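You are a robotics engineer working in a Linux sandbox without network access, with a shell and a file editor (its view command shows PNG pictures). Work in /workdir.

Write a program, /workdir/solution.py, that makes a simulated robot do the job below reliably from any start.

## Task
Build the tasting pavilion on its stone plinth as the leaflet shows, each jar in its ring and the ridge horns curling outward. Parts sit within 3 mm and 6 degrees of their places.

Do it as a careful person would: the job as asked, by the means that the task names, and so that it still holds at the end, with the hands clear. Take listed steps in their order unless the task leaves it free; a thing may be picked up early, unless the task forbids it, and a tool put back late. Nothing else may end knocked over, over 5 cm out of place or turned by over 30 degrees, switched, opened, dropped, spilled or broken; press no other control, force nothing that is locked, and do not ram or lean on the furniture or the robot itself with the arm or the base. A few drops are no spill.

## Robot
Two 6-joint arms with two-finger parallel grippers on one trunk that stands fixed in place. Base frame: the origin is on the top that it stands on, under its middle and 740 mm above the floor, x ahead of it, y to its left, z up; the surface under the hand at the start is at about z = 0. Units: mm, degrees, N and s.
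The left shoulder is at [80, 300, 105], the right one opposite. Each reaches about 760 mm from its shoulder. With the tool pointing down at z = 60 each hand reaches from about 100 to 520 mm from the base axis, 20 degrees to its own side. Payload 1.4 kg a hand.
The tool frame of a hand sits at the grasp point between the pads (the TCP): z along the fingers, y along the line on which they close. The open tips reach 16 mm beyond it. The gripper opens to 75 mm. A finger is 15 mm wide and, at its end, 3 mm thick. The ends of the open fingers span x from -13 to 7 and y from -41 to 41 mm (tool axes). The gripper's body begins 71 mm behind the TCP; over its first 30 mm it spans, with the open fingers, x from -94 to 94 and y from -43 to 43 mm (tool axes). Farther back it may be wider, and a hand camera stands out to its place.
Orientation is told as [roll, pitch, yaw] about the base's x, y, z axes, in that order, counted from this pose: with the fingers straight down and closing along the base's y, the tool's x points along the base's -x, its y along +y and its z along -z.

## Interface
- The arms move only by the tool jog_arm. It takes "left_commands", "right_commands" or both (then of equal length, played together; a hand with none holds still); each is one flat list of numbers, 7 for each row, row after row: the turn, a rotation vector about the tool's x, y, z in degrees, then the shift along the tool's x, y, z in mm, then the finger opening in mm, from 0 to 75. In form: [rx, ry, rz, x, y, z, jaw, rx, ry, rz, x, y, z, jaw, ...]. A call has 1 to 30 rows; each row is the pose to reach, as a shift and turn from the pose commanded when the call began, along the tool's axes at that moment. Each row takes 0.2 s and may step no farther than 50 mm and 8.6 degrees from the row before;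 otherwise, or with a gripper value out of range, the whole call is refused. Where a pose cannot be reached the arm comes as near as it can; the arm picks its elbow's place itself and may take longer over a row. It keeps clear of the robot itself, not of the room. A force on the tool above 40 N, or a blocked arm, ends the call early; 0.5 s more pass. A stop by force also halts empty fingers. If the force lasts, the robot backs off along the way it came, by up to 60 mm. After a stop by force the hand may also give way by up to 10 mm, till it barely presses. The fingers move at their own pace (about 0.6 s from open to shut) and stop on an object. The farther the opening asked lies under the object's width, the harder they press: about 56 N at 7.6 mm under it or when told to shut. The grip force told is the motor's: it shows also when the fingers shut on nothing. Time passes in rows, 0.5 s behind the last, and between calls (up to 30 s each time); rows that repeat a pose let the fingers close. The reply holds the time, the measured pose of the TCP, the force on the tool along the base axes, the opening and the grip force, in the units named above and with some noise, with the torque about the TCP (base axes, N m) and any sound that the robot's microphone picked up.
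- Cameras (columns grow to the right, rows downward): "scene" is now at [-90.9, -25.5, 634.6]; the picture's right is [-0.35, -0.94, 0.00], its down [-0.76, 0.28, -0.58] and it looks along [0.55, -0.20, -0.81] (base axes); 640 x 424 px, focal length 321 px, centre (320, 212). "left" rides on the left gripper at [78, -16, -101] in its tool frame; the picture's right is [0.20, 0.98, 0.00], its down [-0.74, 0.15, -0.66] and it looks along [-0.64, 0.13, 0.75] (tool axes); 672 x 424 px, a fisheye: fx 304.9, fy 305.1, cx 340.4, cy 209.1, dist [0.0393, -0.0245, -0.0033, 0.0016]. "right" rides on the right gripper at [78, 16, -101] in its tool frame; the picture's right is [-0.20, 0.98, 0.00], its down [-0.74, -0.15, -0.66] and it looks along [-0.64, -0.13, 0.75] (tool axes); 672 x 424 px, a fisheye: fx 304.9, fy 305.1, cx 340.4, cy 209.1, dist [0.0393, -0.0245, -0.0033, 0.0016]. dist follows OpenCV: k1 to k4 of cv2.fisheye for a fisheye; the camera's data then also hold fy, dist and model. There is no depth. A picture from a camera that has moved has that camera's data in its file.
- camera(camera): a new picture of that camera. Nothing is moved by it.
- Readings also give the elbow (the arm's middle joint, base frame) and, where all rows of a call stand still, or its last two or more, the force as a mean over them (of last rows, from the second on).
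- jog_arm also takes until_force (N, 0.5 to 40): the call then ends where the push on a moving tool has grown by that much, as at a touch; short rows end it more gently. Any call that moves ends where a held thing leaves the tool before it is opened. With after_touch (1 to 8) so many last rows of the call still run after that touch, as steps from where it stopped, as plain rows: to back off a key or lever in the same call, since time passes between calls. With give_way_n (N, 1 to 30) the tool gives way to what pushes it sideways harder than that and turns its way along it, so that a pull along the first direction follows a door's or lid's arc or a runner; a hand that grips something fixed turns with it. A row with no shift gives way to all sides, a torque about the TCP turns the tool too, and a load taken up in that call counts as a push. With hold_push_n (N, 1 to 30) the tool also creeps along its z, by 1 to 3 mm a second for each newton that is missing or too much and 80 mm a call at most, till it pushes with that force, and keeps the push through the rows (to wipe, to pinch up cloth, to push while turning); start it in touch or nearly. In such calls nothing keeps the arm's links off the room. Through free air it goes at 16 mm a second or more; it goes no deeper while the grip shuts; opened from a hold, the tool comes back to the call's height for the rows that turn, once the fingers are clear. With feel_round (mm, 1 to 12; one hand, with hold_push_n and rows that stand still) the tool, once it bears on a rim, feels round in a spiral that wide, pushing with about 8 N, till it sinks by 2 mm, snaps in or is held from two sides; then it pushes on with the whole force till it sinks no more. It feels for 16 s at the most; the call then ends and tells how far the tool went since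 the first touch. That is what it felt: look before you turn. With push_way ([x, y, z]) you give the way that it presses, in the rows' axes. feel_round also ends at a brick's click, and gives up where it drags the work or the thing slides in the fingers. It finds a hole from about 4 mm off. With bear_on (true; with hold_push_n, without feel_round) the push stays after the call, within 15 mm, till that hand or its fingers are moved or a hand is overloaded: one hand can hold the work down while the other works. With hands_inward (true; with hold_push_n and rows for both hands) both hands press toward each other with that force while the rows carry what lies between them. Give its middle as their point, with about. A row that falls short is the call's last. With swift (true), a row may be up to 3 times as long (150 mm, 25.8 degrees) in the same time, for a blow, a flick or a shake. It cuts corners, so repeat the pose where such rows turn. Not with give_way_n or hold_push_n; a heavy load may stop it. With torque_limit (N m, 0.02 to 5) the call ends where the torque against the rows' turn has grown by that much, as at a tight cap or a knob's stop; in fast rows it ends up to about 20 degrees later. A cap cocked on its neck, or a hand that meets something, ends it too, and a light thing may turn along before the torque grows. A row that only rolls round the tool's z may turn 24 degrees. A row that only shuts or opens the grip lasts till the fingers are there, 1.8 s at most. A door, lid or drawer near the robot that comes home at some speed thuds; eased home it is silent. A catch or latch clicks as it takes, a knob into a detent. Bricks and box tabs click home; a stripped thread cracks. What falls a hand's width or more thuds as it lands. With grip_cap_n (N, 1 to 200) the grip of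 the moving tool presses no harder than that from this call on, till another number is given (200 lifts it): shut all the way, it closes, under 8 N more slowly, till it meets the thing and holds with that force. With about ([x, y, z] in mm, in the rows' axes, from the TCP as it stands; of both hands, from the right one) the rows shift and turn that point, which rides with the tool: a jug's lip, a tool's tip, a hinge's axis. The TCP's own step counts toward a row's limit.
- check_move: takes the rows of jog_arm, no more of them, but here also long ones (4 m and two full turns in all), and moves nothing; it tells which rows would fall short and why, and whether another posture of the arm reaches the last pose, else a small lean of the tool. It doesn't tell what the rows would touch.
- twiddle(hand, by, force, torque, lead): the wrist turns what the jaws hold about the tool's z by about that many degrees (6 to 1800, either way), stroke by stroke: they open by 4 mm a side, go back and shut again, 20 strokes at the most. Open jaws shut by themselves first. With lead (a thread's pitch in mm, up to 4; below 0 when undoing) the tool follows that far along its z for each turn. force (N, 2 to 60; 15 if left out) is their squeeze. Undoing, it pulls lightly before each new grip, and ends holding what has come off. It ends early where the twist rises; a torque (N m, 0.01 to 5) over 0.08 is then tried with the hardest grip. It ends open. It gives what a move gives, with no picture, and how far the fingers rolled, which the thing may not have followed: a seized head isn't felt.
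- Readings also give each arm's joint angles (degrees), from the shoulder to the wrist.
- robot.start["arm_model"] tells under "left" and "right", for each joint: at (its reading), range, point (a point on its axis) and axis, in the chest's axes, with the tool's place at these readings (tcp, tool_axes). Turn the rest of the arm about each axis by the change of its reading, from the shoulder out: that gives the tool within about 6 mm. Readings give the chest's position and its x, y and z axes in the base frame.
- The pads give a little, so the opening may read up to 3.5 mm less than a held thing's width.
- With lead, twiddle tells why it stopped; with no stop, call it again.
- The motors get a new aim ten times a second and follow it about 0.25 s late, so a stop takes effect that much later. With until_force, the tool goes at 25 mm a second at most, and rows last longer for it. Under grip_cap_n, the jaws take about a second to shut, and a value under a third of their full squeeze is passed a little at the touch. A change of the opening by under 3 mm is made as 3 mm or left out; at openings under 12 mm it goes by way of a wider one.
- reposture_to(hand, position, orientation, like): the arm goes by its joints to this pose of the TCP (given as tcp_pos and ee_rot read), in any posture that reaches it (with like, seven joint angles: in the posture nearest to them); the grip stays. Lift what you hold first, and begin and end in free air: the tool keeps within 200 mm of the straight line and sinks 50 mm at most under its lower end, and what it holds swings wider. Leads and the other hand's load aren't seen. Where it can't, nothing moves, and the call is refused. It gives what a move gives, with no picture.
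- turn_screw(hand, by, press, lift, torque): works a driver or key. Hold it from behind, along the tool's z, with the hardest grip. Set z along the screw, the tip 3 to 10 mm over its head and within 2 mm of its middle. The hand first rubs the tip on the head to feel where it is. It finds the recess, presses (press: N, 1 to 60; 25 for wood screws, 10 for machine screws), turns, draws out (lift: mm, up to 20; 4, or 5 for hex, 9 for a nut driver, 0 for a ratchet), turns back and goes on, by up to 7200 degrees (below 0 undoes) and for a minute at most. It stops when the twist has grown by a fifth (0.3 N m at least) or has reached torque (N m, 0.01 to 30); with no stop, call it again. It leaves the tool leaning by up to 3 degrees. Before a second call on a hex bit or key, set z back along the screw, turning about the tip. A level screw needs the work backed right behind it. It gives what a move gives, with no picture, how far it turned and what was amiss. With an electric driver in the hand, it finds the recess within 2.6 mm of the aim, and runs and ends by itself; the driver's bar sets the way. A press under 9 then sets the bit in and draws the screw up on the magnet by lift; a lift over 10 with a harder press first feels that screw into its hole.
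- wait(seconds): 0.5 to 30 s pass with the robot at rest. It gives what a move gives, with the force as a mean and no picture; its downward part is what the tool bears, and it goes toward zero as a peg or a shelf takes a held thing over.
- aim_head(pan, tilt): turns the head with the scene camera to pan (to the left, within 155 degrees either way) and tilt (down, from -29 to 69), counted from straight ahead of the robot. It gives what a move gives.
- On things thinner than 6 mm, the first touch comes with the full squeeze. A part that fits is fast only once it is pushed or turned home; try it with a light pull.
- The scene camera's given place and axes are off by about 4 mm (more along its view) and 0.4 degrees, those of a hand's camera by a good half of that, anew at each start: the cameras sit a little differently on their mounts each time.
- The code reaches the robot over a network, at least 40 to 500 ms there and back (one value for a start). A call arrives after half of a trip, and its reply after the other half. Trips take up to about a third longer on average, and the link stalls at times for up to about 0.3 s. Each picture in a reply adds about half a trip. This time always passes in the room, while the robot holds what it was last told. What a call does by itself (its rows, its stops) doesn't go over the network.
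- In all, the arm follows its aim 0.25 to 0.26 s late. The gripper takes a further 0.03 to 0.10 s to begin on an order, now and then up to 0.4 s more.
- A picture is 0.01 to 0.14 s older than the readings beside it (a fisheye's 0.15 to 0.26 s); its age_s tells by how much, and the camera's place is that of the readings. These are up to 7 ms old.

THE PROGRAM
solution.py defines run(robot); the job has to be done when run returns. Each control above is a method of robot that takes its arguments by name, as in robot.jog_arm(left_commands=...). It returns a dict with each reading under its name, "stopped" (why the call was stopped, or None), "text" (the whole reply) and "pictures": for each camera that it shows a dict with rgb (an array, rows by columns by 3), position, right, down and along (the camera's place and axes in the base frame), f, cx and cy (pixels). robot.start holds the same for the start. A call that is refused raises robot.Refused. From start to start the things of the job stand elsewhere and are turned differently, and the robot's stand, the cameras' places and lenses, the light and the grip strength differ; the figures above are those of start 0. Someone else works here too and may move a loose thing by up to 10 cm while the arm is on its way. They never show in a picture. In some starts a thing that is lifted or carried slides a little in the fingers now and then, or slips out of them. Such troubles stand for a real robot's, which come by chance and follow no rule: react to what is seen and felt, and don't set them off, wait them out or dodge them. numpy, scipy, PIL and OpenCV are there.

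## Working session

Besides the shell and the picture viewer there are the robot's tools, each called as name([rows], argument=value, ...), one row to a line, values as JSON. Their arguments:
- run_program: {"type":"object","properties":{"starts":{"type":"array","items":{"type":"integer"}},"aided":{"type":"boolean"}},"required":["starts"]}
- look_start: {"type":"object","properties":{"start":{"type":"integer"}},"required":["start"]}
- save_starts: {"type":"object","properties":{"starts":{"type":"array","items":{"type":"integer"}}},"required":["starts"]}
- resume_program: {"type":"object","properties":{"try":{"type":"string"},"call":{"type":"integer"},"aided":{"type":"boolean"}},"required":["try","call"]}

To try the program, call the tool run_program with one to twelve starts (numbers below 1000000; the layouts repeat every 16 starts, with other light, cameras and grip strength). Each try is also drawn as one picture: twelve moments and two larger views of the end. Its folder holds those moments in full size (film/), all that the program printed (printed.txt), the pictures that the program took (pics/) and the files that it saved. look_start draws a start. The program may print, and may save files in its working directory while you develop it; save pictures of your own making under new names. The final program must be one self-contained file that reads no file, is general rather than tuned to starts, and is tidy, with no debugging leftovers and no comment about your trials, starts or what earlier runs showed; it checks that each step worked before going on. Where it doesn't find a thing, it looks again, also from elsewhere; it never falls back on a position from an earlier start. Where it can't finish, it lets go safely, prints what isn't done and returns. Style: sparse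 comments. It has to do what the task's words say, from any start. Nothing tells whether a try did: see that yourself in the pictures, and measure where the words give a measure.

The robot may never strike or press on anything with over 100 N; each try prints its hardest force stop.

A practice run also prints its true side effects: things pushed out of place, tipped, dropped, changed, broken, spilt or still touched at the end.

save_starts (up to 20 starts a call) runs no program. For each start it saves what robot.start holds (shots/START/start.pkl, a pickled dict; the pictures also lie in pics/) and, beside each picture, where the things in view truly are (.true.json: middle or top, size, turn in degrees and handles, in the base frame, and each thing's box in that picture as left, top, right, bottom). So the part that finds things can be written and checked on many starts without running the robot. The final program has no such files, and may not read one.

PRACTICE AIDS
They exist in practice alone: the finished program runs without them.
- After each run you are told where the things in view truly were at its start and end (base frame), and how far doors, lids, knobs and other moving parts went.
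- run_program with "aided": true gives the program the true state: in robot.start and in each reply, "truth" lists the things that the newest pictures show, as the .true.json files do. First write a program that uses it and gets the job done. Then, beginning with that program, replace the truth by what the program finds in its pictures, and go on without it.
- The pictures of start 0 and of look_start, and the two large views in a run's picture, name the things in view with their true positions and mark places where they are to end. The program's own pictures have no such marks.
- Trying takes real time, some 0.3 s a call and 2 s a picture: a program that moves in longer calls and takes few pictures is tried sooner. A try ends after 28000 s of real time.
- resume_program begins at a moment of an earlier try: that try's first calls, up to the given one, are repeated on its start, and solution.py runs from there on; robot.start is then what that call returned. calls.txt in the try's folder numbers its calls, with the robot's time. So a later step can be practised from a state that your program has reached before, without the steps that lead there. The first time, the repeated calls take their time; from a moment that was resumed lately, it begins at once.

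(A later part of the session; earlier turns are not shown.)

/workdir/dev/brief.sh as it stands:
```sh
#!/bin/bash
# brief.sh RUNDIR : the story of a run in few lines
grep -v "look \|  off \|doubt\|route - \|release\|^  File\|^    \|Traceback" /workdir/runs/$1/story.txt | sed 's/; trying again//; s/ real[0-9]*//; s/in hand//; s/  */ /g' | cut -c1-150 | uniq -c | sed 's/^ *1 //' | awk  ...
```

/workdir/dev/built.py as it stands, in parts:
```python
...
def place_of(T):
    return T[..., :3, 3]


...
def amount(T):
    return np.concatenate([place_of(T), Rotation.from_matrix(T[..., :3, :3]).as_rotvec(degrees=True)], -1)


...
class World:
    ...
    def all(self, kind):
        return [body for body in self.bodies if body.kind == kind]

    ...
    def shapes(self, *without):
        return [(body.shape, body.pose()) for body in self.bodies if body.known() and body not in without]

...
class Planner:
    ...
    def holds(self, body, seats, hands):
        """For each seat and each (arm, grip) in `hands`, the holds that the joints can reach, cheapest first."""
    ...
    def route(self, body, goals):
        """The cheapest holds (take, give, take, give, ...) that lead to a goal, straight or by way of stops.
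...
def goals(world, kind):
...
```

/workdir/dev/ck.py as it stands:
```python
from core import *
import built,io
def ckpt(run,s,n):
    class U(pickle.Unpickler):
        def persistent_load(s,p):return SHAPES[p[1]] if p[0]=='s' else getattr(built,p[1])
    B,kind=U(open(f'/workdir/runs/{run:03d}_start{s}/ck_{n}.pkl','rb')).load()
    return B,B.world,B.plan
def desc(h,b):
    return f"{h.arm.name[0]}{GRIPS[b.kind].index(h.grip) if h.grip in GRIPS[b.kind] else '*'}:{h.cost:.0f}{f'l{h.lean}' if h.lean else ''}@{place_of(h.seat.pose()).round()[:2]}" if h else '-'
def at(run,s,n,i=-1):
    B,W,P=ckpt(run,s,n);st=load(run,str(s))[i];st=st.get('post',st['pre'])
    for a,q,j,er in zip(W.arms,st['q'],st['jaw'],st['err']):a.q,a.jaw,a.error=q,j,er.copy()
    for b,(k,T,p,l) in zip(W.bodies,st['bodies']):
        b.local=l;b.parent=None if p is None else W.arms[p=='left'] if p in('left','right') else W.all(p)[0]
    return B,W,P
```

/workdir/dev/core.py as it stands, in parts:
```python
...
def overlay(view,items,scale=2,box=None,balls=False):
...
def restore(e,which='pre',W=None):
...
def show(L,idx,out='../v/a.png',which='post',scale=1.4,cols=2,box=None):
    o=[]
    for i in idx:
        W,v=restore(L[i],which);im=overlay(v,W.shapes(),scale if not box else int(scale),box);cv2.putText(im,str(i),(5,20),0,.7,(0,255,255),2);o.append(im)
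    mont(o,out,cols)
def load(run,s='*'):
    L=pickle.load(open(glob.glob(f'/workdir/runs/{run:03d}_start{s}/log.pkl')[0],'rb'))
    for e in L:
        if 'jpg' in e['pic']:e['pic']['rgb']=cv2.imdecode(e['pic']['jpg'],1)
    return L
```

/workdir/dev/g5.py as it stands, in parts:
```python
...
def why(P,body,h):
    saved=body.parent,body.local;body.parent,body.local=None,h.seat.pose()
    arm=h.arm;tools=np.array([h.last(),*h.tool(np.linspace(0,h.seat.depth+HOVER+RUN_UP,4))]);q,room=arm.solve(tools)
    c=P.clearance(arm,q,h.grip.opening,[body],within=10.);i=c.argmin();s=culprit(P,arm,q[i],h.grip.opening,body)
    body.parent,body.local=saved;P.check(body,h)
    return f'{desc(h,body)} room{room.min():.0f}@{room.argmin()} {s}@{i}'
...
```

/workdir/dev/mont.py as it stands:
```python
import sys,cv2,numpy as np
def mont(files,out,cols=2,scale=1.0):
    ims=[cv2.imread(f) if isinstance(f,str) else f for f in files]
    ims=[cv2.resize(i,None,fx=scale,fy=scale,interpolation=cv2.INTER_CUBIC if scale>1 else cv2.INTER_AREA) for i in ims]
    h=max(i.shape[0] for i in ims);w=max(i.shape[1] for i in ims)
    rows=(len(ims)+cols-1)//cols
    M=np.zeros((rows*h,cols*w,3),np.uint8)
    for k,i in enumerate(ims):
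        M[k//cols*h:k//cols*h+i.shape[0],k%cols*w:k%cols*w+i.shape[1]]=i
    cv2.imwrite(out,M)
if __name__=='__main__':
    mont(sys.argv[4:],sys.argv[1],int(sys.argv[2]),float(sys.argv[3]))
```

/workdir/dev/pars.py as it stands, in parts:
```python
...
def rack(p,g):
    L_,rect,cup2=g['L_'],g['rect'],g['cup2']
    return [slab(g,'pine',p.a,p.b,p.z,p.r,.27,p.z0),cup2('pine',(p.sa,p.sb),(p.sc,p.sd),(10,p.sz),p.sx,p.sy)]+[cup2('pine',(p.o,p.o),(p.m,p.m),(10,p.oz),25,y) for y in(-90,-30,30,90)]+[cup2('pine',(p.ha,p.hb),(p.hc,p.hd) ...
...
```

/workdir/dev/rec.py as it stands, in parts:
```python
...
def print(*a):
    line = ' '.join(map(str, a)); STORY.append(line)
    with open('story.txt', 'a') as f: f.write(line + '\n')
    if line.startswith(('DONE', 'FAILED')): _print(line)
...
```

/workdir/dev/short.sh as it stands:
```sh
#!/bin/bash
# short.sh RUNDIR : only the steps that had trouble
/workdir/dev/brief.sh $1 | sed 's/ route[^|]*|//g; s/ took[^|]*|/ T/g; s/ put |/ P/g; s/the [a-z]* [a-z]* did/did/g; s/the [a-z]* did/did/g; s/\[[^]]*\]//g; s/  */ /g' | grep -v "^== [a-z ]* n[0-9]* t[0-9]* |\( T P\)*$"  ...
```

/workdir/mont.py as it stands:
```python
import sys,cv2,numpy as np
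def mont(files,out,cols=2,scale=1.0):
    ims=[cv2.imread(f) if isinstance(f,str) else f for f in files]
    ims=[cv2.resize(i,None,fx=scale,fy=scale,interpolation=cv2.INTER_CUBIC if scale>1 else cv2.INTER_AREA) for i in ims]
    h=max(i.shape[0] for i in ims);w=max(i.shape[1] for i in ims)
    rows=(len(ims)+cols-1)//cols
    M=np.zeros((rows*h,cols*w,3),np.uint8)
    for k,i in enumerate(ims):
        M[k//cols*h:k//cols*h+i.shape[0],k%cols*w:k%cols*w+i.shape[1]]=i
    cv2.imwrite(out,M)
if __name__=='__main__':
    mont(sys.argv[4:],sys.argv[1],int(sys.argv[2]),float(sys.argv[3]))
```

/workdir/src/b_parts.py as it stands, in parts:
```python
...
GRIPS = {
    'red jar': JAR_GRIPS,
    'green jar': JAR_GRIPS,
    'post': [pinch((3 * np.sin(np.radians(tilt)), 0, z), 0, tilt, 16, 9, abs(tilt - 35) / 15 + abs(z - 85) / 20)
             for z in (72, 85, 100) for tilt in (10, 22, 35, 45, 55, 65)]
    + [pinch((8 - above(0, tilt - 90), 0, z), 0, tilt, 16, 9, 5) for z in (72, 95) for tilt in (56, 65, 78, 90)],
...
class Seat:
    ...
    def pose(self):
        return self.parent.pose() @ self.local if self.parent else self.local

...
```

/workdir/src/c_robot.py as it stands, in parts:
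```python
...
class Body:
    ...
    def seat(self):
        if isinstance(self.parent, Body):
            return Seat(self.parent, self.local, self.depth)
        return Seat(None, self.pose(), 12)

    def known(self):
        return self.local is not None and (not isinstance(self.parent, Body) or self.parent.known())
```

```bash
cd /workdir && cat dev/rec.py dev/full.py; awk '/^== long beam n365/{f=1} f' runs/018_start52/story.txt | cut -c1-170 | uniq -c | sed -n 16,50p
```

```text
# ---- dev only
import pickle, time, traceback, io, os
np.set_printoptions(precision=2, suppress=True, linewidth=190)
LOG = []
_print, STORY = print, []
def print(*a):
    line = ' '.join(map(str, a)); STORY.append(line)
    with open('story.txt', 'a') as f: f.write(line + '\n')
    if line.startswith(('DONE', 'FAILED')): _print(line)
class Tap:
    def __init__(s, robot):
        s.r, s.start, s.Refused, s.n, s.truth, s.clock = robot, robot.start, robot.Refused, 0, robot.start.get('truth'), 0
    def __getattr__(s, name):
        def call(**kw):
            r = getattr(s.r, name)(**kw)
            s.n += 1
            s.clock = r.get('clock', s.clock)
            if name == 'camera': s.truth = r.get('truth')
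            extra = [l for l in r['text'].split('\n') if not l.startswith(('left_', 'right_', 'chest', 'head', 'clock'))]
            if name == 'jog_arm' and (r.get('stopped') or any(w in r['text'] for w in ('sound', 'thud', 'short', 'heard'))): print('   NOTE', s.n, name, r['stopped'], extra)
            return r
        return call
def state(W):
    return dict(q=[a.q for a in W.arms], jaw=[a.jaw for a in W.arms], err=[a.error.copy() for a in W.arms], head=(W.head.given, W.head.error.copy()),
                bodies=[(b.kind, b.pose() if b.known() else None, getattr(b.parent, 'kind', getattr(b.parent, 'name', None)), b.local) for b in W.bodies])
_picture = World.picture
def picture(W, source, picture=None):
    picture = picture or W.robot.camera(camera=source.name)['pictures'][source.name]
    v = _picture(W, source, picture)
    p = dict(picture); p['jpg'] = cv2.imencode('.jpg', p.pop('rgb'), [cv2.IMWRITE_JPEG_QUALITY, 95, cv2.IMWRITE_JPEG_SAMPLING_FACTOR, cv2.IMWRITE_JPEG_SAMPLING_FACTOR_444])[1]
    LOG.append(dict(n=W.robot.n, cam=source.name, pic=p, truth=W.robot.truth, pre=state(W)))
    return v
World.picture = picture
_look = World.look
def look(W, source, first=(), picture=None):
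    v = _look(W, source, first, picture)
    LOG[-1]['post'] = state(W)
    print(f'    look {len(LOG)-1} n{W.robot.n} {source.name}', ' '.join(f"{b.kind[:4]}{'' if m.used else '!'}({m.size:.0f},{m.support:.2f},{m.colour:.2f},{m.surprise():.1f})" for b, m in v.matches.items() if b in first or (m.size > 20 and not m.used)))
    return v
World.look = look
def trace(cls, name, before=None, after=None):
    f = getattr(cls, name)
    def g(s, *a, **k):
        if before: before(s, *a, **k)
        r = f(s, *a, **k)
        if after: after(s, r, *a, **k)
        return r
    setattr(cls, name, g)
def desc(h, b):
    return f"{h.arm.name[0]}{GRIPS[b.kind].index(h.grip) if h.grip in GRIPS[b.kind] else '*'}:{h.cost:.0f}{f'l{h.lean}' if h.lean else ''}@{place_of(h.seat.pose()).round()[:2]}" if h else '-'
def checkpoint(B, kind, goal):
    W = B.world; r = W.robot; reply = W.reply
    print(f'== {kind} n{r.n} t{r.clock:.0f} real{time.time() - T0:.0f}')
    W.robot = B.hands.robot = None; W.reply = None
    shapes = {id(v): ('s', k) for k, v in SHAPES.items()}
    shapes.update({id(v): ('c', k) for k, v in globals().items() if isinstance(v, type) and v.__module__ == __name__})
    class P(pickle.Pickler):
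        def persistent_id(s, o): return shapes.get(id(o))
    try:
        with open(f'ck_{r.n}.pkl', 'wb') as f: P(f).dump((B, kind))
    except Exception as e: print('no checkpoint', e)
    W.robot = B.hands.robot = r; W.reply = reply
def unpickle(data):
    class U(pickle.Unpickler):
        def persistent_load(s, p): return SHAPES[p[1]] if p[0] == 's' else globals()[p[1]]
    return U(io.BytesIO(data)).load()
T0 = time.time()
trace(Builder, 'fill', checkpoint)
trace(Builder, 'choose', None, lambda s, r, *a, **k: print('  route', ' '.join(desc(h, r[0]) for h in r[1])))
trace(Builder, 'take', None, lambda s, r, body, hold: print('  took', body.kind, hold.arm.jaw, 'in hand', amount(inv(PADS) @ body.local @ hold.fold @ hold.grip.pose @ PADS)))
trace(Builder, 'release', lambda s, body, hold: print('  release', np.array(s.offset(body, hold, 0)), s.world.reply[hold.arm.name + '_ft_force']),
      lambda s, r, body, hold: print('  put', body.kind, amount(inv(hold.seat.pose() @ hold.fold) @ body.pose())))
trace(World, 'find', None, lambda s, r, body, *a, **k: print('  find', body.kind, r and amount(body.pose())) if len(a) > 1 or not r else 0)
_offset = Builder.offset
def offset(body, hold, height):
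    r = _offset(body, hold, height); print(f'      off h{height:.1f}: side {r[0]:.2f} up {r[1]:.2f}'); return r
Builder.offset = staticmethod(offset)
def dump():
    pickle.dump(LOG, open('log.pkl', 'wb'))


_run = run
def run(robot):
    tap = Tap(robot)
    try:
        _run(tap)
        print('DONE', tap.n, tap.clock, round(time.time() - T0), [l for l in STORY if l.startswith(('Stopped', 'Not seen', 'The pav'))])
    except Exception:
        open('trace.txt', 'w').write(traceback.format_exc()); print('FAILED', traceback.format_exc().split('\n')[-2])
    dump()
      1       off h28.5: side 0.93 up 35.29
      1       off h28.5: side 1.37 up 27.12
      1       off h28.5: side 0.38 up 30.21
      1       off h21.2: side 0.57 up 21.64
      1       off h13.8: side 0.57 up 13.45
      1       off h6.5: side 0.14 up 7.06
      1       off h-0.8: side 0.32 up -0.14
      2       off h0.0: side 0.32 up -0.14
      1     look 132 n396 left plin(513,0.69,0.96,0.5) long(102,0.70,0.85,0.2)
      2       off h0.0: side 1.06 up 0.29
      1   release [1.06 0.29] [0.7, -0.1, 0.8]
      1     look 133 n399 left plin(374,0.66,0.97,2.8) long(141,0.50,0.93,4.0)
      1   put long beam [-1.72  2.08  3.11  2.31 -5.06 11.43]
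      1     look 134 n400 scene 
      1 no way to bring the long beam; trying again
      1     look 135 n401 scene 
      1 no way to bring the long beam; trying again
      1     look 136 n402 scene 
      1 no way to bring the long beam; trying again
      1     look 137 n403 scene 
      1 no way to bring the long beam; trying again
      1     look 138 n404 scene 
      1 no way to bring the long beam; trying again
      1     look 139 n405 scene 
      1 no way to bring the long beam; trying again
      1     look 140 n406 scene 
      1 no way to bring the long beam; trying again
      1     look 141 n407 scene 
      1 no way to bring the long beam; trying again
      1     look 142 n408 scene 
      1 no way to bring the long beam; trying again
      1     look 143 n409 scene 
      1 no way to bring the long beam; trying again
      1     look 144 n410 scene 
      1 no way to bring the long beam; trying again
```

```bash
cd /workdir && cat src/b_parts.py | sed -n 75,189p; cd dev && python -c "
from core import *
L=load(18,'52');show(L,[131,132,133,134],scale=1.0)"
```

```text
    """A grip told by where the middle of the fingertips goes, in a frame on the part."""
    return Grip(frame @ shift(*pad) @ pointing(heading, tilt) @ inv(PADS), width, min(width + 2 * gap, 75.), cost)


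def above(floor, tilt):
    """Height of the fingertips' middle at which their lowest corner just clears a floor."""
    return floor + 2 + 8 * np.cos(np.radians(tilt)) + (9 if tilt > 0 else 11) * abs(np.sin(np.radians(tilt)))


def beam_grips(offsets):
    """Across the beam's width, or across its height for one that has fallen on its side."""
    on_side = shift(z=6) @ turn(Y, 90) @ shift(z=-9)
    return [pinch((0, y, above(0, tilt)), 90, tilt, 18, 8, abs(y) / 30 + abs(tilt - 12) / 14)
            for y in offsets for tilt in (-20, -10, 0, 10, 20, 28, 35)
            ] + [pinch((0, 0, above(7, tilt)), 90, tilt, 12, 8, 5, on_side) for tilt in (0, 20)]


def horn_grip(side, tilt, depth=1., swap=1):
    """Across the horn: one pad flat on its sloping back, the other's lowest corner under its curl."""
    cos, sin = np.cos(np.radians(tilt)), np.sin(np.radians(tilt))
    pad = (side * (8 * cos - 6 * sin + depth), 10.3, 19 + 8 * sin + 6 * cos)
    return pinch(pad, 90 - 90 * side * swap, tilt * swap, 12, 6.5, 4 - swap + (1 - depth) / 2, turn(X, 35))


JAR_GRIPS = [pinch((0, 0, 50), 0, tilt, 44, 5, abs(tilt - 25) / 15) for tilt in (0, 15, 25, 35, 45, 52)]
GRIPS = {
    'red jar': JAR_GRIPS,
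    'green jar': JAR_GRIPS,
    'post': [pinch((3 * np.sin(np.radians(tilt)), 0, z), 0, tilt, 16, 9, abs(tilt - 35) / 15 + abs(z - 85) / 20)
             for z in (72, 85, 100) for tilt in (10, 22, 35, 45, 55, 65)]
    + [pinch((8 - above(0, tilt - 90), 0, z), 0, tilt, 16, 9, 5) for z in (72, 95) for tilt in (56, 65, 78, 90)],
    'long beam': beam_grips((-70, -50, -25, 0, 25, 50, 70)),
    'short beam': beam_grips((-45, -22, 0, 22, 45)),
    'wide roof': [pinch((0, 39.2, above(49, tilt)), heading, tilt, 14, 8, abs(tilt - 24) / 10)
                  for heading in (0, 180) for tilt in (20, 24, 28)]
    + [pinch((0, 0, above(46, tilt)), 90, tilt, 50, 8, abs(tilt - 10) / 15) for tilt in (0, 15, 28, 38)],
    'steep roof': [pinch((0, 0, above(60, tilt)), 0, tilt, 65, 5, abs(tilt - 35) / 20) for tilt in (20, 35, 42, 50)]
    + [pinch((0, y, above(59, tilt)), 90, tilt, 16, 9, abs(tilt - 15) / 20 + abs(y) / 8)
       for y in (0, 20) for tilt in (-15, 0, 7, 15, 30, 45, 58)],
    'horn': [pinch((0, -3, above(13, tilt)), heading, tilt, 8, 6, abs(tilt - 15) / 20)
             for heading in (90, -90) for tilt in (0, 15, 30, 42)]
    + [horn_grip(side, tilt) for side in (1, -1) for tilt in (25, 35, 42, 48, 54, 62)]
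    + [horn_grip(side, tilt, 1.2 - 13 * np.cos(np.radians(tilt))) for side in (1, -1) for tilt in (62, 68, 76, 90)]
    + [horn_grip(side, tilt, 1.2 - 17 * np.cos(np.radians(tilt)), -1) for side in (1, -1) for tilt in (46, 54, 70, 90)]
    + [pinch((side * -4.8, 0, 2), heading, 90 * side * (1 - heading / 90), 8, 6, 6) for side in (1, -1) for heading in (0, 180)],
    'sign': [pinch((0, y, above(26 - abs(y) / 5, tilt)), 90, tilt, 5, 7, abs(tilt - 10) / 20 + abs(y) / 25)
             for y in (-30, 0, 30) for tilt in (-45, -30, -15, 0, 15, 28, 40, 50)],
}
# How often a part fits onto itself in a full turn, and how far it may be tipped while it is carried.
FOLDS = {'red jar': 24, 'green jar': 24, 'post': 4, 'horn': 1}
TIPPING = {'red jar': 35, 'green jar': 35, 'wide roof': 30}
FLAT = turn(Y, 90)
LYING = {'horn': [FLAT, turn(X, 180) @ FLAT, turn(X, 69), turn(X, -90)], 'post': [FLAT], 'sign': [FLAT],
         'red jar': [FLAT], 'green jar': [FLAT], 'long beam': [FLAT], 'short beam': [FLAT]}


def rests(kind):
    """The ways in which a thing can lie on the table, each with the range of turns that look different."""
    shape, out = SHAPES[kind], []
    if kind not in RACKED:
        out.append((SAME, {'leaflet': (-45, 45), 'plinth': (0, 360), 'rack': (0, 360)}.get(kind, (0, 360 // FOLDS.get(kind, 2)))))
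    for T in LYING.get(kind, ()):
        middle, floor = carry(T, shape.middle[None])[0], carry(T, shape.corners)[:, 2].min()
        out.append((shift(-middle[0], -middle[1], -floor) @ T, (0, 180 if 'beam' in kind else 360)))
    return out


class Seat:
    """A place for a part, left by lifting it by `depth`. It may lean toward the robot on the way."""

    def __init__(self, parent, local, depth, leans=(0,)):
        self.parent, self.local, self.depth, self.leans = parent, local, depth, leans
        self.rest, self.cost = self, 0.

    def pose(self):
        return self.parent.pose() @ self.local if self.parent else self.local

    def way(self, lean, heights):
        """Poses of the part at these heights above where it is let go."""
        heights, T = np.asarray(heights, float), self.pose()
        axes = (self.parent.pose() if self.parent else SAME) * (1, 1, 1, 0) + shift(*place_of(T)) * (0, 0, 0, 1)
        return axes @ shift(z=heights) @ turn(Y, -lean * np.clip(heights / self.depth, 0, 1)) @ inv(axes) @ T

    def last(self, lean, tool, opening):
        """Where the open hand is before it draws back; `tool` is its pose on the part."""
        return self.pose() @ tool


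class Slot(Seat):
    """The eave leaves no room for an upright hand: the part goes in leaning, then a finger sets it upright."""

    def way(self, lean, heights):
        return self.pose() @ shift(.9, 0, 5) @ turn(Y, -lean) @ shift(z=heights)

    def last(self, lean, tool, opening):
        tips = carry(tool, np.array([[-6, 0, 14], [6, 0, 14]]))[:, 2].min()
        lean = lean + 11
        across = opening / 2 * np.cos(np.radians(lean)) - 2.5
        return self.pose() @ shift(across, 0, tips + 5) @ turn(Y, -lean) @ shift(z=-tips) @ tool


class Tipple(Seat):
    """A part that is held by its top and bottom is let go on an edge, leaning so far that it lies down."""

    def __init__(self, rest, hinge):
        super().__init__(None, rest.local, 12, (45,))
        self.rest, self.hinge, self.cost = rest, hinge, 4.

    def way(self, lean, heights):
        return self.hinge @ shift(z=np.add(heights, 1.5)) @ turn(Y, -lean) @ inv(self.hinge) @ self.local

    def last(self, lean, tool, opening):
        return self.hinge @ shift(22) @ inv(self.hinge) @ self.way(lean, 0.) @ tool
```

View /workdir/v/a.png

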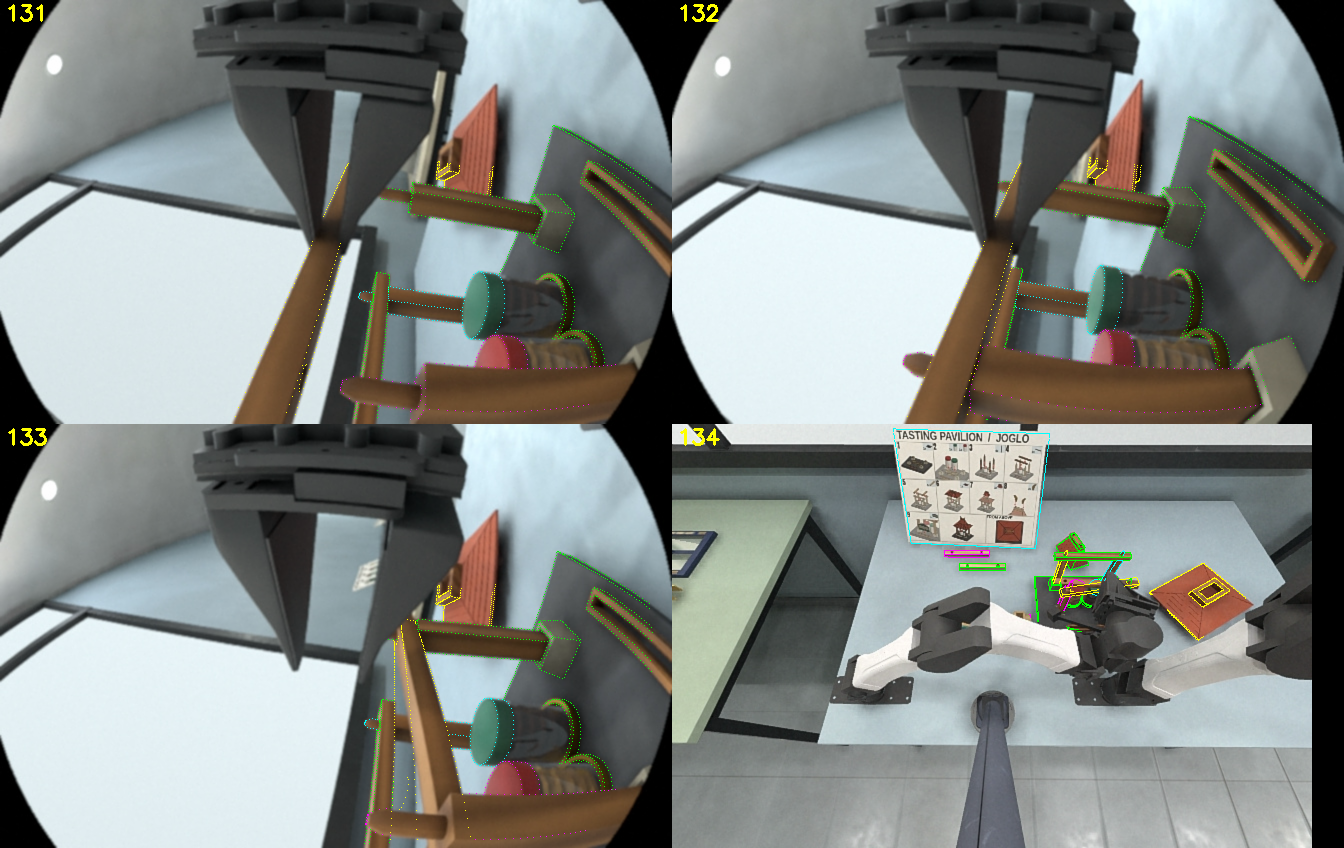

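```bash
cd /workdir/dev && python -c "
from core import *
L=load(18,'52')
o=[]
for i,box,s in ((130,(340,130,500,230),4),(134,(340,130,500,230),4),(132,(190,200,390,424),3),(133,(190,170,390,424),3)):
    W,v=restore(L[i],'post');o.append(overlay(v,W.shapes() if i!=134 else [],s,box))
mont(o,'../v/a.png',2)
for i in (130,131,132,133):
    print(i,[ (k,amount(T).round(1) if 0 else place_of(T).round(1)) for k,T,p,l in L[i]['post']['bodies'] if k in('long beam',)], L[i]['post']['q'][1].round(1))
"; grep -n "" ../runs/018_start52/calls.txt | sed -n 392,400p | cut -c1-250
```

```text
130 [('long beam', array([ 368.5, -248.3,  135.2])), ('long beam', array([ 272.1, -249.5,  170.5]))] [-85.2  49.6  73.8 -26.8  25.8  93.1]
131 [('long beam', array([ 368.6, -248.3,  135.2])), ('long beam', array([ 272. , -249.5,  170.3]))] [-85.2  49.6  73.9 -26.9  25.8  93.1]
132 [('long beam', array([ 368.7, -248.3,  135.1])), ('long beam', array([ 271.4, -249.6,  135.3]))] [-85.2  53.   75.9 -32.   26.   93. ]
133 [('long beam', array([ 368.8, -248.3,  135. ])), ('long beam', array([ 270.8, -248. ,  138.1]))] [-85.   49.2  72.3 -23.9  26.1  93. ]
392:392 834.1 s jog_arm
393:393 835.8 s jog_arm
394:394 837.3 s jog_arm
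395:395 839.0 s jog_arm
396:396 839.2 s camera
397:397 841.3 s jog_arm
398:398 845.0 s jog_arm
399:399 845.2 s camera
400:400 845.9 s camera
```

View /workdir/v/a.png

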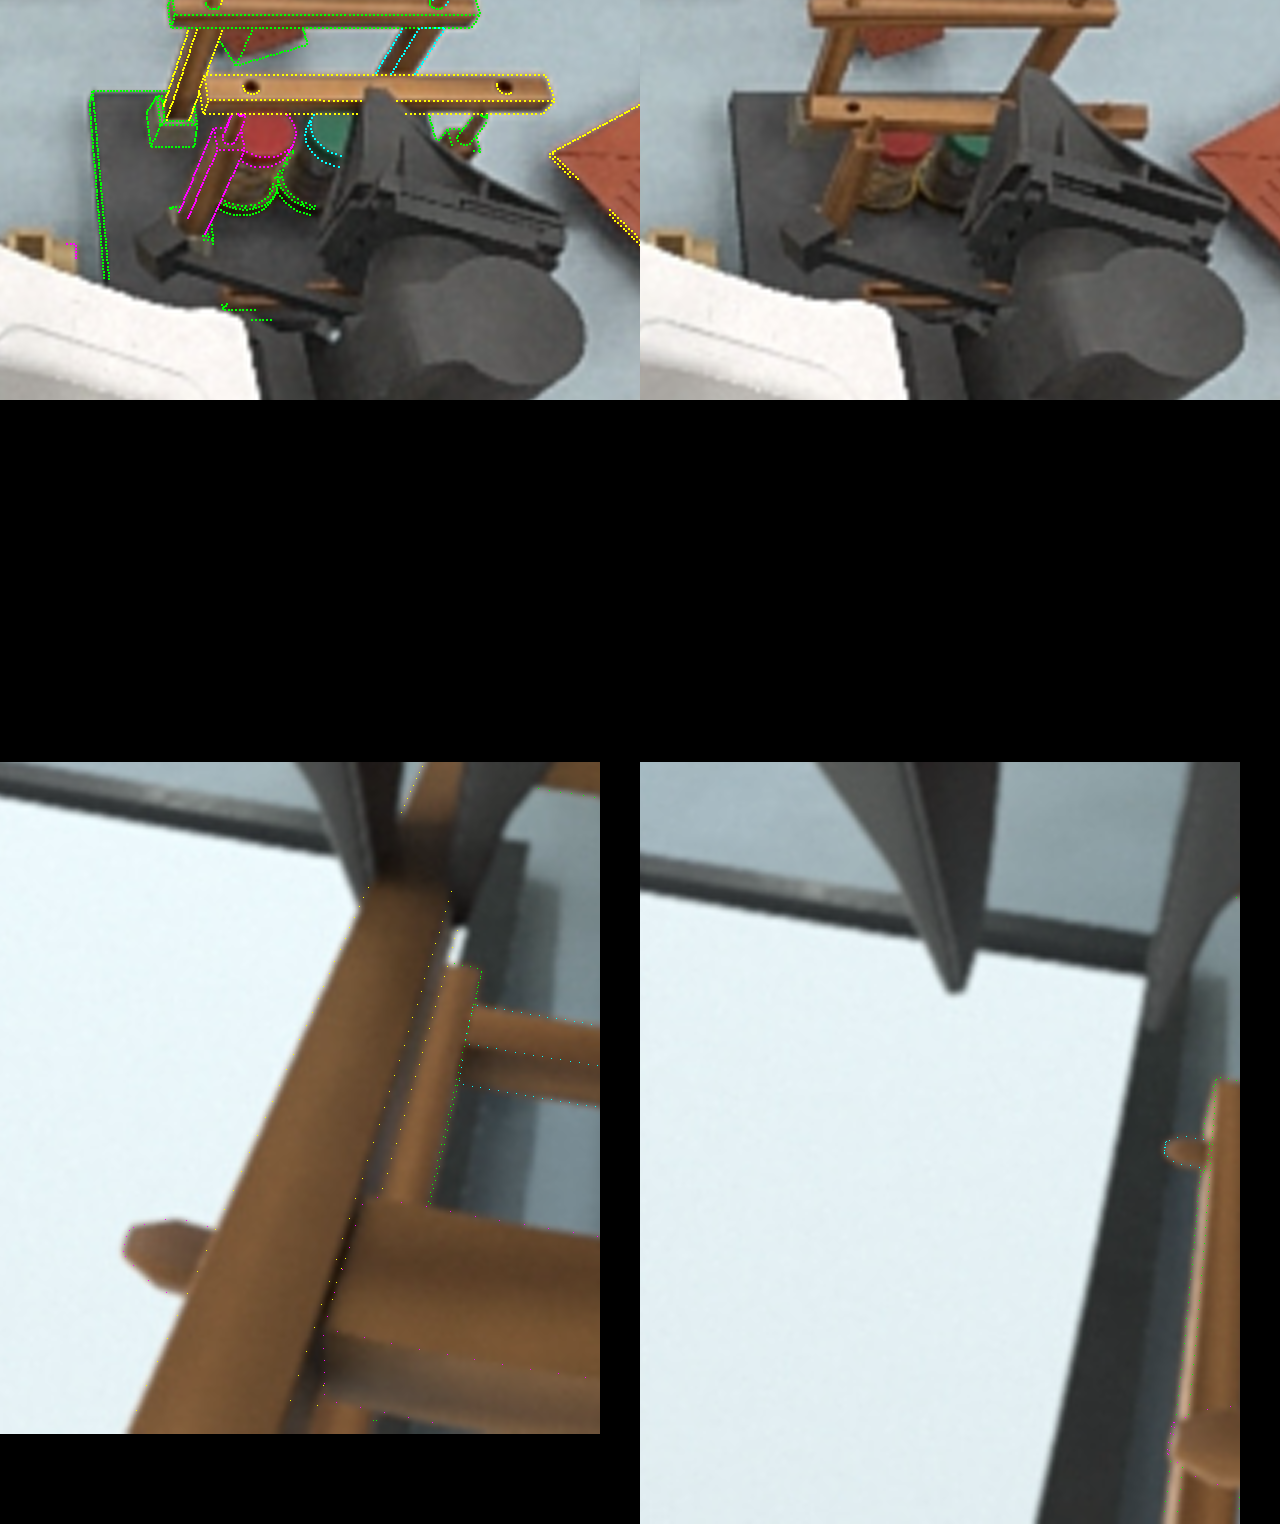

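```bash
cd /workdir && awk '/^== horn/{f=1} f' runs/018_start51/story.txt | grep -v "  off \|release\|scene $" | cut -c1-150 | uniq -c | sed 's/^ *1 //; s/  */ /g' | head -120; for s in 49 63 41; do echo "#### $s"; dev/short.sh 018_start$s 400; done
```

```text
== horn n544 t1138 real1147
 route l5:-1@[173. -54.] l5:6l45@[313. -12.] r27:5@[313. -12.] r27:5@[ 272. -272.]
 look 196 n550 left rack(388,0.63,1.00,1.1) horn(47,0.71,0.85,0.9)
 look 197 n552 left rack(568,0.66,0.99,0.4) horn(49,0.67,0.92,1.5)
 look 198 n554 left rack(596,0.65,0.95,0.8) horn(51,0.62,0.88,1.9)
 look 199 n560 left horn(36,0.58,0.63,1.7)
 took horn 7.0 in hand [ 0.08 0.09 0.65 -0.12 -1.8 -0.02]
 route - l*:5l45@[315. 32.] r27:6@[315. 32.] r27:5@[ 274. -271.]
 look 200 n562 left horn(36,0.65,0.71,0.5)
 look 201 n564 left horn(36,0.63,0.58,0.4)
 look 202 n571 left horn(56,0.72,0.49,1.5)
 put horn [-0. 2.38 -6.62 14.06 0. 0. ]
 route l6:0@[ 190. -106.] l6:7l45@[313. -52.] r27:6@[313. -52.] r27:6@[ 272. -271.]
 look 204 n574 left rack(547,0.65,0.98,3.1) horn(36,0.67,0.81,1.3)
 look 205 n576 left rack(452,0.67,0.97,2.0) horn(49,0.70,0.86,1.3)
 look 206 n578 left rack(520,0.67,0.98,1.8) horn(51,0.61,0.82,0.9)
 look 207 n585 left horn(42,0.60,0.51,2.1)
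 took horn 7.0 in hand [ 0.26 0.16 -0.6 -0.17 -1.09 -0.1 ]
 route - l*:5l45@[255. 216.] r26:8@[255. 216.] r26:6@[ 274. -271.]
 look 208 n587 left horn(40,0.65,0.51,0.8)
 look 209 n589 left horn(41,0.68,0.51,0.3)
 look 210 n595 left horn(58,0.75,0.48,1.6)
 put horn [ 0. 2.1 -7.97 16.83 0. 0. ]
 route l27:3@[252. 224.] l27:3@[291. 135.] r27:6@[291. 135.] r27:6@[ 272. -272.]
 look 212 n598 left horn(58,0.73,0.44,0.8)
 look 213 n600 left horn(58,0.72,0.78,0.8)
 look 214 n602 left horn(63,0.71,0.75,0.9)
 look 215 n609 left horn(62,0.66,0.67,0.9)
 took horn 10.1 in hand [ 0.62 -0. -1.01 1.75 -1.75 0.05]
 route - l*:7@[324. -45.] r27:5@[324. -45.] r27:6@[ 273. -272.]
 look 216 n611 left horn(62,0.71,0.75,0.4)
 look 217 n613 left horn(62,0.68,0.80,0.2)
 look 218 n618 left horn(58,0.73,0.76,1.5)
 put horn [-0. 1.22 -0.56 0.76 0. 0. ]
 route r27:5@[323. -46.] r27:7@[ 272. -271.]
 look 220 n625 right horn(39,0.77,0.74,1.3)
 look 221 n627 right horn(52,0.75,0.79,0.5)
 look 222 n629 right horn(57,0.73,0.80,0.9)
 look 223 n635 right horn(55,0.71,0.86,1.5)
 took horn 10.1 in hand [ 0.18 -0.48 -0.2 -3.25 2.02 -1.57]
 route - r*:2@[ 272. -271.]
 look 224 n637 right plin!(0,0.00,0.00,0.0) stee(53,0.76,1.00,2.5) horn(53,0.71,0.86,0.4)
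 look 225 n639 right plin!(0,0.00,0.00,0.0) stee(115,0.75,0.93,1.3) horn(53,0.72,0.85,0.2)
 look 226 n641 scene plin(200,0.76,0.86,0.2) stee!(0,0.00,0.00,0.0) horn!(0,0.00,0.00,0.0)
 look 227 n642 right plin!(0,0.00,0.00,0.0) stee(120,0.75,0.94,2.3) horn(53,0.70,0.84,0.3)
 look 228 n645 left plin(350,0.70,0.77,2.3) stee(164,0.65,0.93,2.9) horn(34,0.59,0.74,1.2)
 look 229 n654 right stee(146,0.74,0.97,0.8) horn(21,0.70,0.84,0.2)
 look 230 n657 right stee(45,0.74,1.00,1.5) horn(29,0.72,0.83,1.4)
 put horn [-0.11 -0.02 -0.01 0.53 -0.1 2.22]
== horn n658 t1356 real1356
 40 no way to bring the horn; trying again
Stopped: the horn would not go into its place. Not done: horn, sign.
DONE 699 1691.4 1840 ['Stopped: the horn would not go into its place. Not done: horn, sign.']
#### 49
== red jar n42 t124 |the red jar is not where it was | find red jar | T P
== long beam n304 t628 | T 2 the arm fell short | P
== horn n534 t1077 | T P T NOTE 573 jog_arm stopped in row 4 (left hand): the held thing left the tool; the commanded pose is now the measured one | T P
== horn n611 t1226 | T P Tdid not go in | P
== sign n702 t1422 | T PThe pavilion is built. |DONE 759 1563.2 1517 |
#### 63
== horn n559 t1144 | T P Tdid not go in |the horn slid in the fingers | P
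== sign n652 t1347 | T PThe pavilion is built. |DONE 701 1455.0 1482 |
#### 41
== green jar n78 t190 |the green jar is not where it was | find green jar | T P
== horn n488 t970 | T P Tdid not go in |the horn slid in the fingers | Pthe fingers missed the horn | T P
== horn n625 t1266 | Tdid not go in | P T P
== sign n723 t1478 | T PThe pavilion is built. |DONE 776 1601.2 1561 |
```

```bash
cd /workdir/dev && cat g5.py | head -40; cat k12.py; sed -n 1,75p ../src/b_parts.py
```

```text
from u6 import *
def culprit(P,arm,q,opening,body):
    W=P.world;out=[]
    names=['col','upper','fore','wrist','neck','hand']
    for nm,(c,r) in zip(names,arm.spheres(q,opening)):
        if nm=='col':continue
        for b in W.bodies:
            if b is not body and b.known():
                d=b.shape.distance(carry(inv(b.pose()),c),r+20)-r;out.append((d.min(),nm+('F' if r[d.argmin()]==0 else '')+'-'+b.kind.replace(' ','')))
        out.append(((c[:,2]-r).min(),nm+'-table'));out.append(((W.wall()-c[:,0]-r).min(),nm+'-wall'))
        out.append(((cdist(c,MAST[:,:3])-MAST[:,3]-r[:,None]).min()-12,nm+'-mast'))
    d,n=min(out);c=P.clearance(arm,q,opening,[body])[0]
    return f'{c:.1f}({n if d<c+1 else "self"})'
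def why(P,body,h):
    saved=body.parent,body.local;body.parent,body.local=None,h.seat.pose()
    arm=h.arm;tools=np.array([h.last(),*h.tool(np.linspace(0,h.seat.depth+HOVER+RUN_UP,4))]);q,room=arm.solve(tools)
    c=P.clearance(arm,q,h.grip.opening,[body],within=10.);i=c.argmin();s=culprit(P,arm,q[i],h.grip.opening,body)
    body.parent,body.local=saved;P.check(body,h)
    return f'{desc(h,body)} room{room.min():.0f}@{room.argmin()} {s}@{i}'
def upto(s,last):
    W=setup(s);P=Planner(W)
    for kind in KINDS:
        if kind==last:break
        for b,g in zip(W.all(kind),goals(W,kind)):b.put(g.parent,g.local,IN_SEAT)
    return W,P
if __name__=='__main__':
  kind=sys.argv[1].replace('_',' ')
  for s in map(int,sys.argv[2:]):
    W,P=upto(s,kind);b=W.all(kind)[0]
    print(s,place_of(W.plinth.pose()),amount(b.pose()))
    for name,seat in [('here',b.seat())]+[('goal',g) for g in goals(W,kind)]:
        H=P.holds(b,[seat],[(a,g) for a in W.arms for g in GRIPS[kind]])
        print(' ',name,'; '.join(why(P,b,h) for hs in H.values() for h in hs if h.lean in(0,20))[:2500])
from ck import *
import g5
g5.desc=desc
for s,n in (35,643),(31,559),(17,530),(36,576):
    B,W,P=at(17,s,n)
    for b in W.all('horn'):
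      if b.parent is None and b.known():
        print(s,amount(b.pose()),'rack',amount(W.rack.pose())[[0,1,5]])
        H=P.holds(b,[b.seat()],[(a,g) for a in W.arms for g in GRIPS['horn']])
        print(' ','; '.join(g5.why(P,b,h).split('@')[0]+g5.why(P,b,h).split(']')[1] for hs in H.values() for h in hs[:1])[:900])
# ---------------------------------------------------------------- the kit

SLAB = 20.
HALL = 12.5
SOCKETS = [(HALL + i * 48, j * 70) for i in (1, -1) for j in (-1, 1)]
POST_SEATS = [shift(25, y, 10) for y in (-90, -30, 30, 90)]
HORN_SEATS = [shift(-25, y, 10) for y in (-100, -45)]
SIGN_SEAT = shift(-28, 60, 10)
RACKED = {'post': (POST_SEATS, 20), 'horn': (HORN_SEATS, 11), 'sign': ([SIGN_SEAT], 8)}
SHOULDER = 115.
EAVE, POCKET, RIDGE = 21.6, 49.1, 63.2


def cup(colour, outer, mouth, z, x=0., y=0., taper=0., solid=True):
    (a, b), (c, d), (foot, top) = outer, mouth, z
    rings = [(a + taper, b + taper, foot), (a, b, top), (c, d, top), (c - 2.5, d - 2.5, top - 3), (c - 2.5, d - 2.5, foot)]
    return Loft(colour, [rect(*ring, x, y) for ring in rings], False, (3, 4), solid)


def beam(colour, length, reach):
    holes = [Loft('hole', [circle(8.85, z, 0, y, 16) for z in (.09, 11.91)], False, solid=False)
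             for y in (-reach, reach)]
    return [Loft(colour, [rect(17.95, length, .1), rect(17.95, length, 11.9)])] + holes


def jar(colour):
    return [Loft(colour, [circle(44.2, 51.8), circle(44.2, 62.9)]),
            Loft('glass', [circle(43.4, 0), circle(43.4, 51.8)], plain=(0, 1))]


SHAPES = {name: Shape(lofts) for name, lofts in {
    'plinth': [Loft('stone', [rect(194.6, 249.5, 3), rect(194.6, 249.5, 19.25)]),
               cup('teak', (15.05, 100), (7.8, 93.2), (SLAB, 30.2), -82.4)]
    + [cup('sand', (26.2, 26.2), (19.35, 19.35), (SLAB, 42.2), x, y, 5.65) for x, y in SOCKETS]
    + [Loft('gold', [circle(d, z, HALL, y) for d, z in ((53.6, SLAB), (53.6, 27.1), (47.3, 27.1), (47.3, SLAB))], False)
       for y in (-27, 27)],
    'rack': [Loft('pine', [rect(89.4, 249.3, .5), rect(89.4, 249.3, 8.9)]),
             cup('pine', (18, 102.1), (7.8, 93.2), (10, 17.8), *SIGN_SEAT[:2, 3])]
    + [cup('pine', (30.1, 30.1), (19.9, 19.9), (10, 30), *T[:2, 3]) for T in POST_SEATS]
    + [cup('pine', (20.1, 20.1), (11.65, 11.65), (10, 21), *T[:2, 3]) for T in HORN_SEATS],
    'leaflet': [Loft('paper', [[(-96.5, y, 0), (42, y, 265), (96.5, y, 0)] for y in (-210, 210)])],
    'red jar': jar('red'),
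    'green jar': jar('green'),
    'post': [Loft('teak', [rect(16.1, 16.1, 0), rect(16.1, 16.1, SHOULDER)]),
             Loft('teak', [circle(d, z, n=12) for d, z in ((7.9, SHOULDER), (7.9, 134.5), (3.4, 138.6))], plain=(1,))],
    'long beam': beam('teak', 189.8, 70),
    'short beam': beam('pine', 145.7, 48),
    'wide roof': [Loft('tile', [rect(176, 223.8, EAVE), rect(176, 223.8, 24.8), rect(50.1, 92, 46.5)]),
                  Loft('teak', [rect(69, 113, 0), rect(75, 119, 6), rect(75, 119, EAVE)], plain=(2,)),
                  cup('teak', (50.1, 92), (29.8, 63.6), (46.5, 61.2), solid=False)]
    + [Loft(None, [rect(a, b, z, s * x, s * y) for z in (46, 61)])
       for a, b, x, y in ((10, 92, 20, 0), (50, 14, 0, 39)) for s in (-1, 1)],
    'steep roof': [Loft('tile', [rect(61.6, 103.8, 12.1), rect(61.6, 103.8, 15.2), rect(16, 66.5, 61.6)]),
                   Loft('teak', [rect(21, 55, 0), rect(25, 59, 3), rect(25, 59, 12.1)], plain=(2,)),
                   Loft('teak', [rect(16, 64, 61.6), rect(16, 64, 74.2)])]
    + [Loft('hole', [rect(11.6, 11.6, z, 0, y) for z in (74.21, 64)], False, (1,), False) for y in (-24, 24)],
    'horn': [Loft('gold', plate([(-4, 0), (4, 0), (4, 11), (6.1, 11), (6.1, 20), (-.8, 27.6), (-9.8, 32.8), (-16.3, 32),
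                                 (-8.6, 22), (-6.1, 11), (-4, 11)], 8))],
    'sign': [Loft('teal', plate([(-44.9, 0), (44.9, 0), (44.9, 37.8), (0, 50), (-44.9, 37.8)], 5)),
             Loft('paper', plate([(-42, 11), (42, 11), (42, 36), (-42, 36)], 5.2), solid=False)],
}.items()}


class Grip:
    """A pose of the tool on a part."""

    def __init__(self, pose, width, opening, cost=0.):
        self.pose, self.width, self.opening, self.cost = pose, width, opening, cost


PADS = shift(-2, 0, 8)


def pinch(pad, heading, tilt, width, gap, cost, frame=SAME):
    """A grip told by where the middle of the fingertips goes, in a frame on the part."""
```

```bash
cd /workdir/dev && cat > k13.py <<'E'
from ck import *
import g5
g5.desc=desc
for r,s,n in [(18,51,658),(17,35,643),(17,31,559)]:
    B,W,P=at(r,s,n)
    for b in W.all('horn'):
      if b.parent is None and b.known():
        print(s,place_of(b.pose()),b.pose()[:3,:3].round(1).tolist(),'rack',place_of(W.rack.pose()),'leaflet',place_of(W.leaflet.pose()))
        H=P.holds(b,[b.seat()],[(a,g) for a in W.arms for g in GRIPS['horn']])
        print(' ','; '.join((lambda w:w.split('@')[0]+w.split(']')[1])(g5.why(P,b,h)) for hs in H.values() for h in hs[:1])[:900])
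        for g in goals(W,'horn'):
            t=time.time()
            try:print('   route',' '.join(desc(h,b) for h in P.route(b,[g])),round(time.time()-t))
            except Trouble as e:print('   ',e,round(time.time()-t))
E
python k13.py
```

```text
51 [321.11  29.18   3.97] [[-0.0, 0.5, -0.9], [-0.0, 0.9, 0.5], [1.0, 0.0, 0.0]] rack [183.85  -3.13   0.01] leaflet [618. -27.   0.]
  r32:inf room41@0 -20.5(hand-sign)@3; r33:inf room49@0 -20.3(hand-sign)@0; r34:9 room37@4 1.8(hand-table)@0; r35:7 room17@4 1.8(hand-table)@0; r38:8 room19@4 1.8(hand-table)@0; r39:9 room21@4 1.8(hand-table)@0; l24:inf room8@4 -5.1(handF-rack)@0; l25:13 room6@4 1.0(handF-rack)@0; l26:10 room3@4 1.8(hand-table)@0; l32:inf room40@0 -20.5(hand-sign)@2; l33:inf room48@0 -14.3(hand-sign)@0; l34:9 room39@4 1.8(hand-table)@0; l35:7 room25@4 1.8(hand-table)@0; l38:7 room20@4 1.8(hand-table)@0
    no way to move the horn 1
    no way to move the horn 9
35 [318.67 -53.8    4.  ] [[-0.0, 0.7, -0.7], [-0.0, 0.7, 0.7], [1.0, 0.0, -0.0]] rack [183.22  -5.78  -0.  ] leaflet [615. -33.   0.]
  r24:inf room7@4 -4.6(handF-rack)@0; r25:inf room5@4 -0.9(handF-rack)@0; r26:14 room2@4 1.8(hand-table)@0; r32:inf room38@0 -15.4(hand-sign)@0; r33:inf room46@0 -11.2(hand-sign)@0; r34:9 room39@4 1.9(hand-table)@0; r35:6 room25@4 1.8(hand-table)@0; r38:8 room27@4 1.8(hand-table)@0; r39:8 room27@4 1.8(hand-table)@0; l32:inf room43@0 -51.5(self)@0; l33:11 room51@0 -62.5(self)@4; l34:9 room36@4 -60.3(self)@4; l35:7 room16@4 -76.4(self)@4; l38:12 room8@4 -74.9(self)@4
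    no way to move the horn 1
    no way to move the horn 10
31 [257.32  16.01   3.99] [[0.0, 0.5, 0.8], [0.0, 0.8, -0.5], [-1.0, 0.0, 0.0]] rack [322.97 144.62   0.03] leaflet [678. 108.   0.]
  r20:inf room15@0 -38.0(neck-wideroof)@4; r21:inf room13@0 -38.8(neck-wideroof)@2; r22:inf room10@0 -27.2(neck-wideroof)@0; r23:inf room4@0 -1.8(hand-longbeam)@4; r28:inf room34@4 -31.8(neck-wideroof)@0; r29:inf room42@4 -17.2(hand-redjar)@4; r30:inf room37@4 -2.9(hand-shortbeam)@4; r31:inf room24@4 -19.8(hand-wideroof)@4; r36:9 room25@4 1.3(handF-rack)@0; r37:inf room25@4 -0.4(handF-rack)@0; l23:inf room21@4 -72.0(self)@4; l36:inf room24@4 -78.9(self)@4
    no way to move the horn 1
    no way to move the horn 3
```

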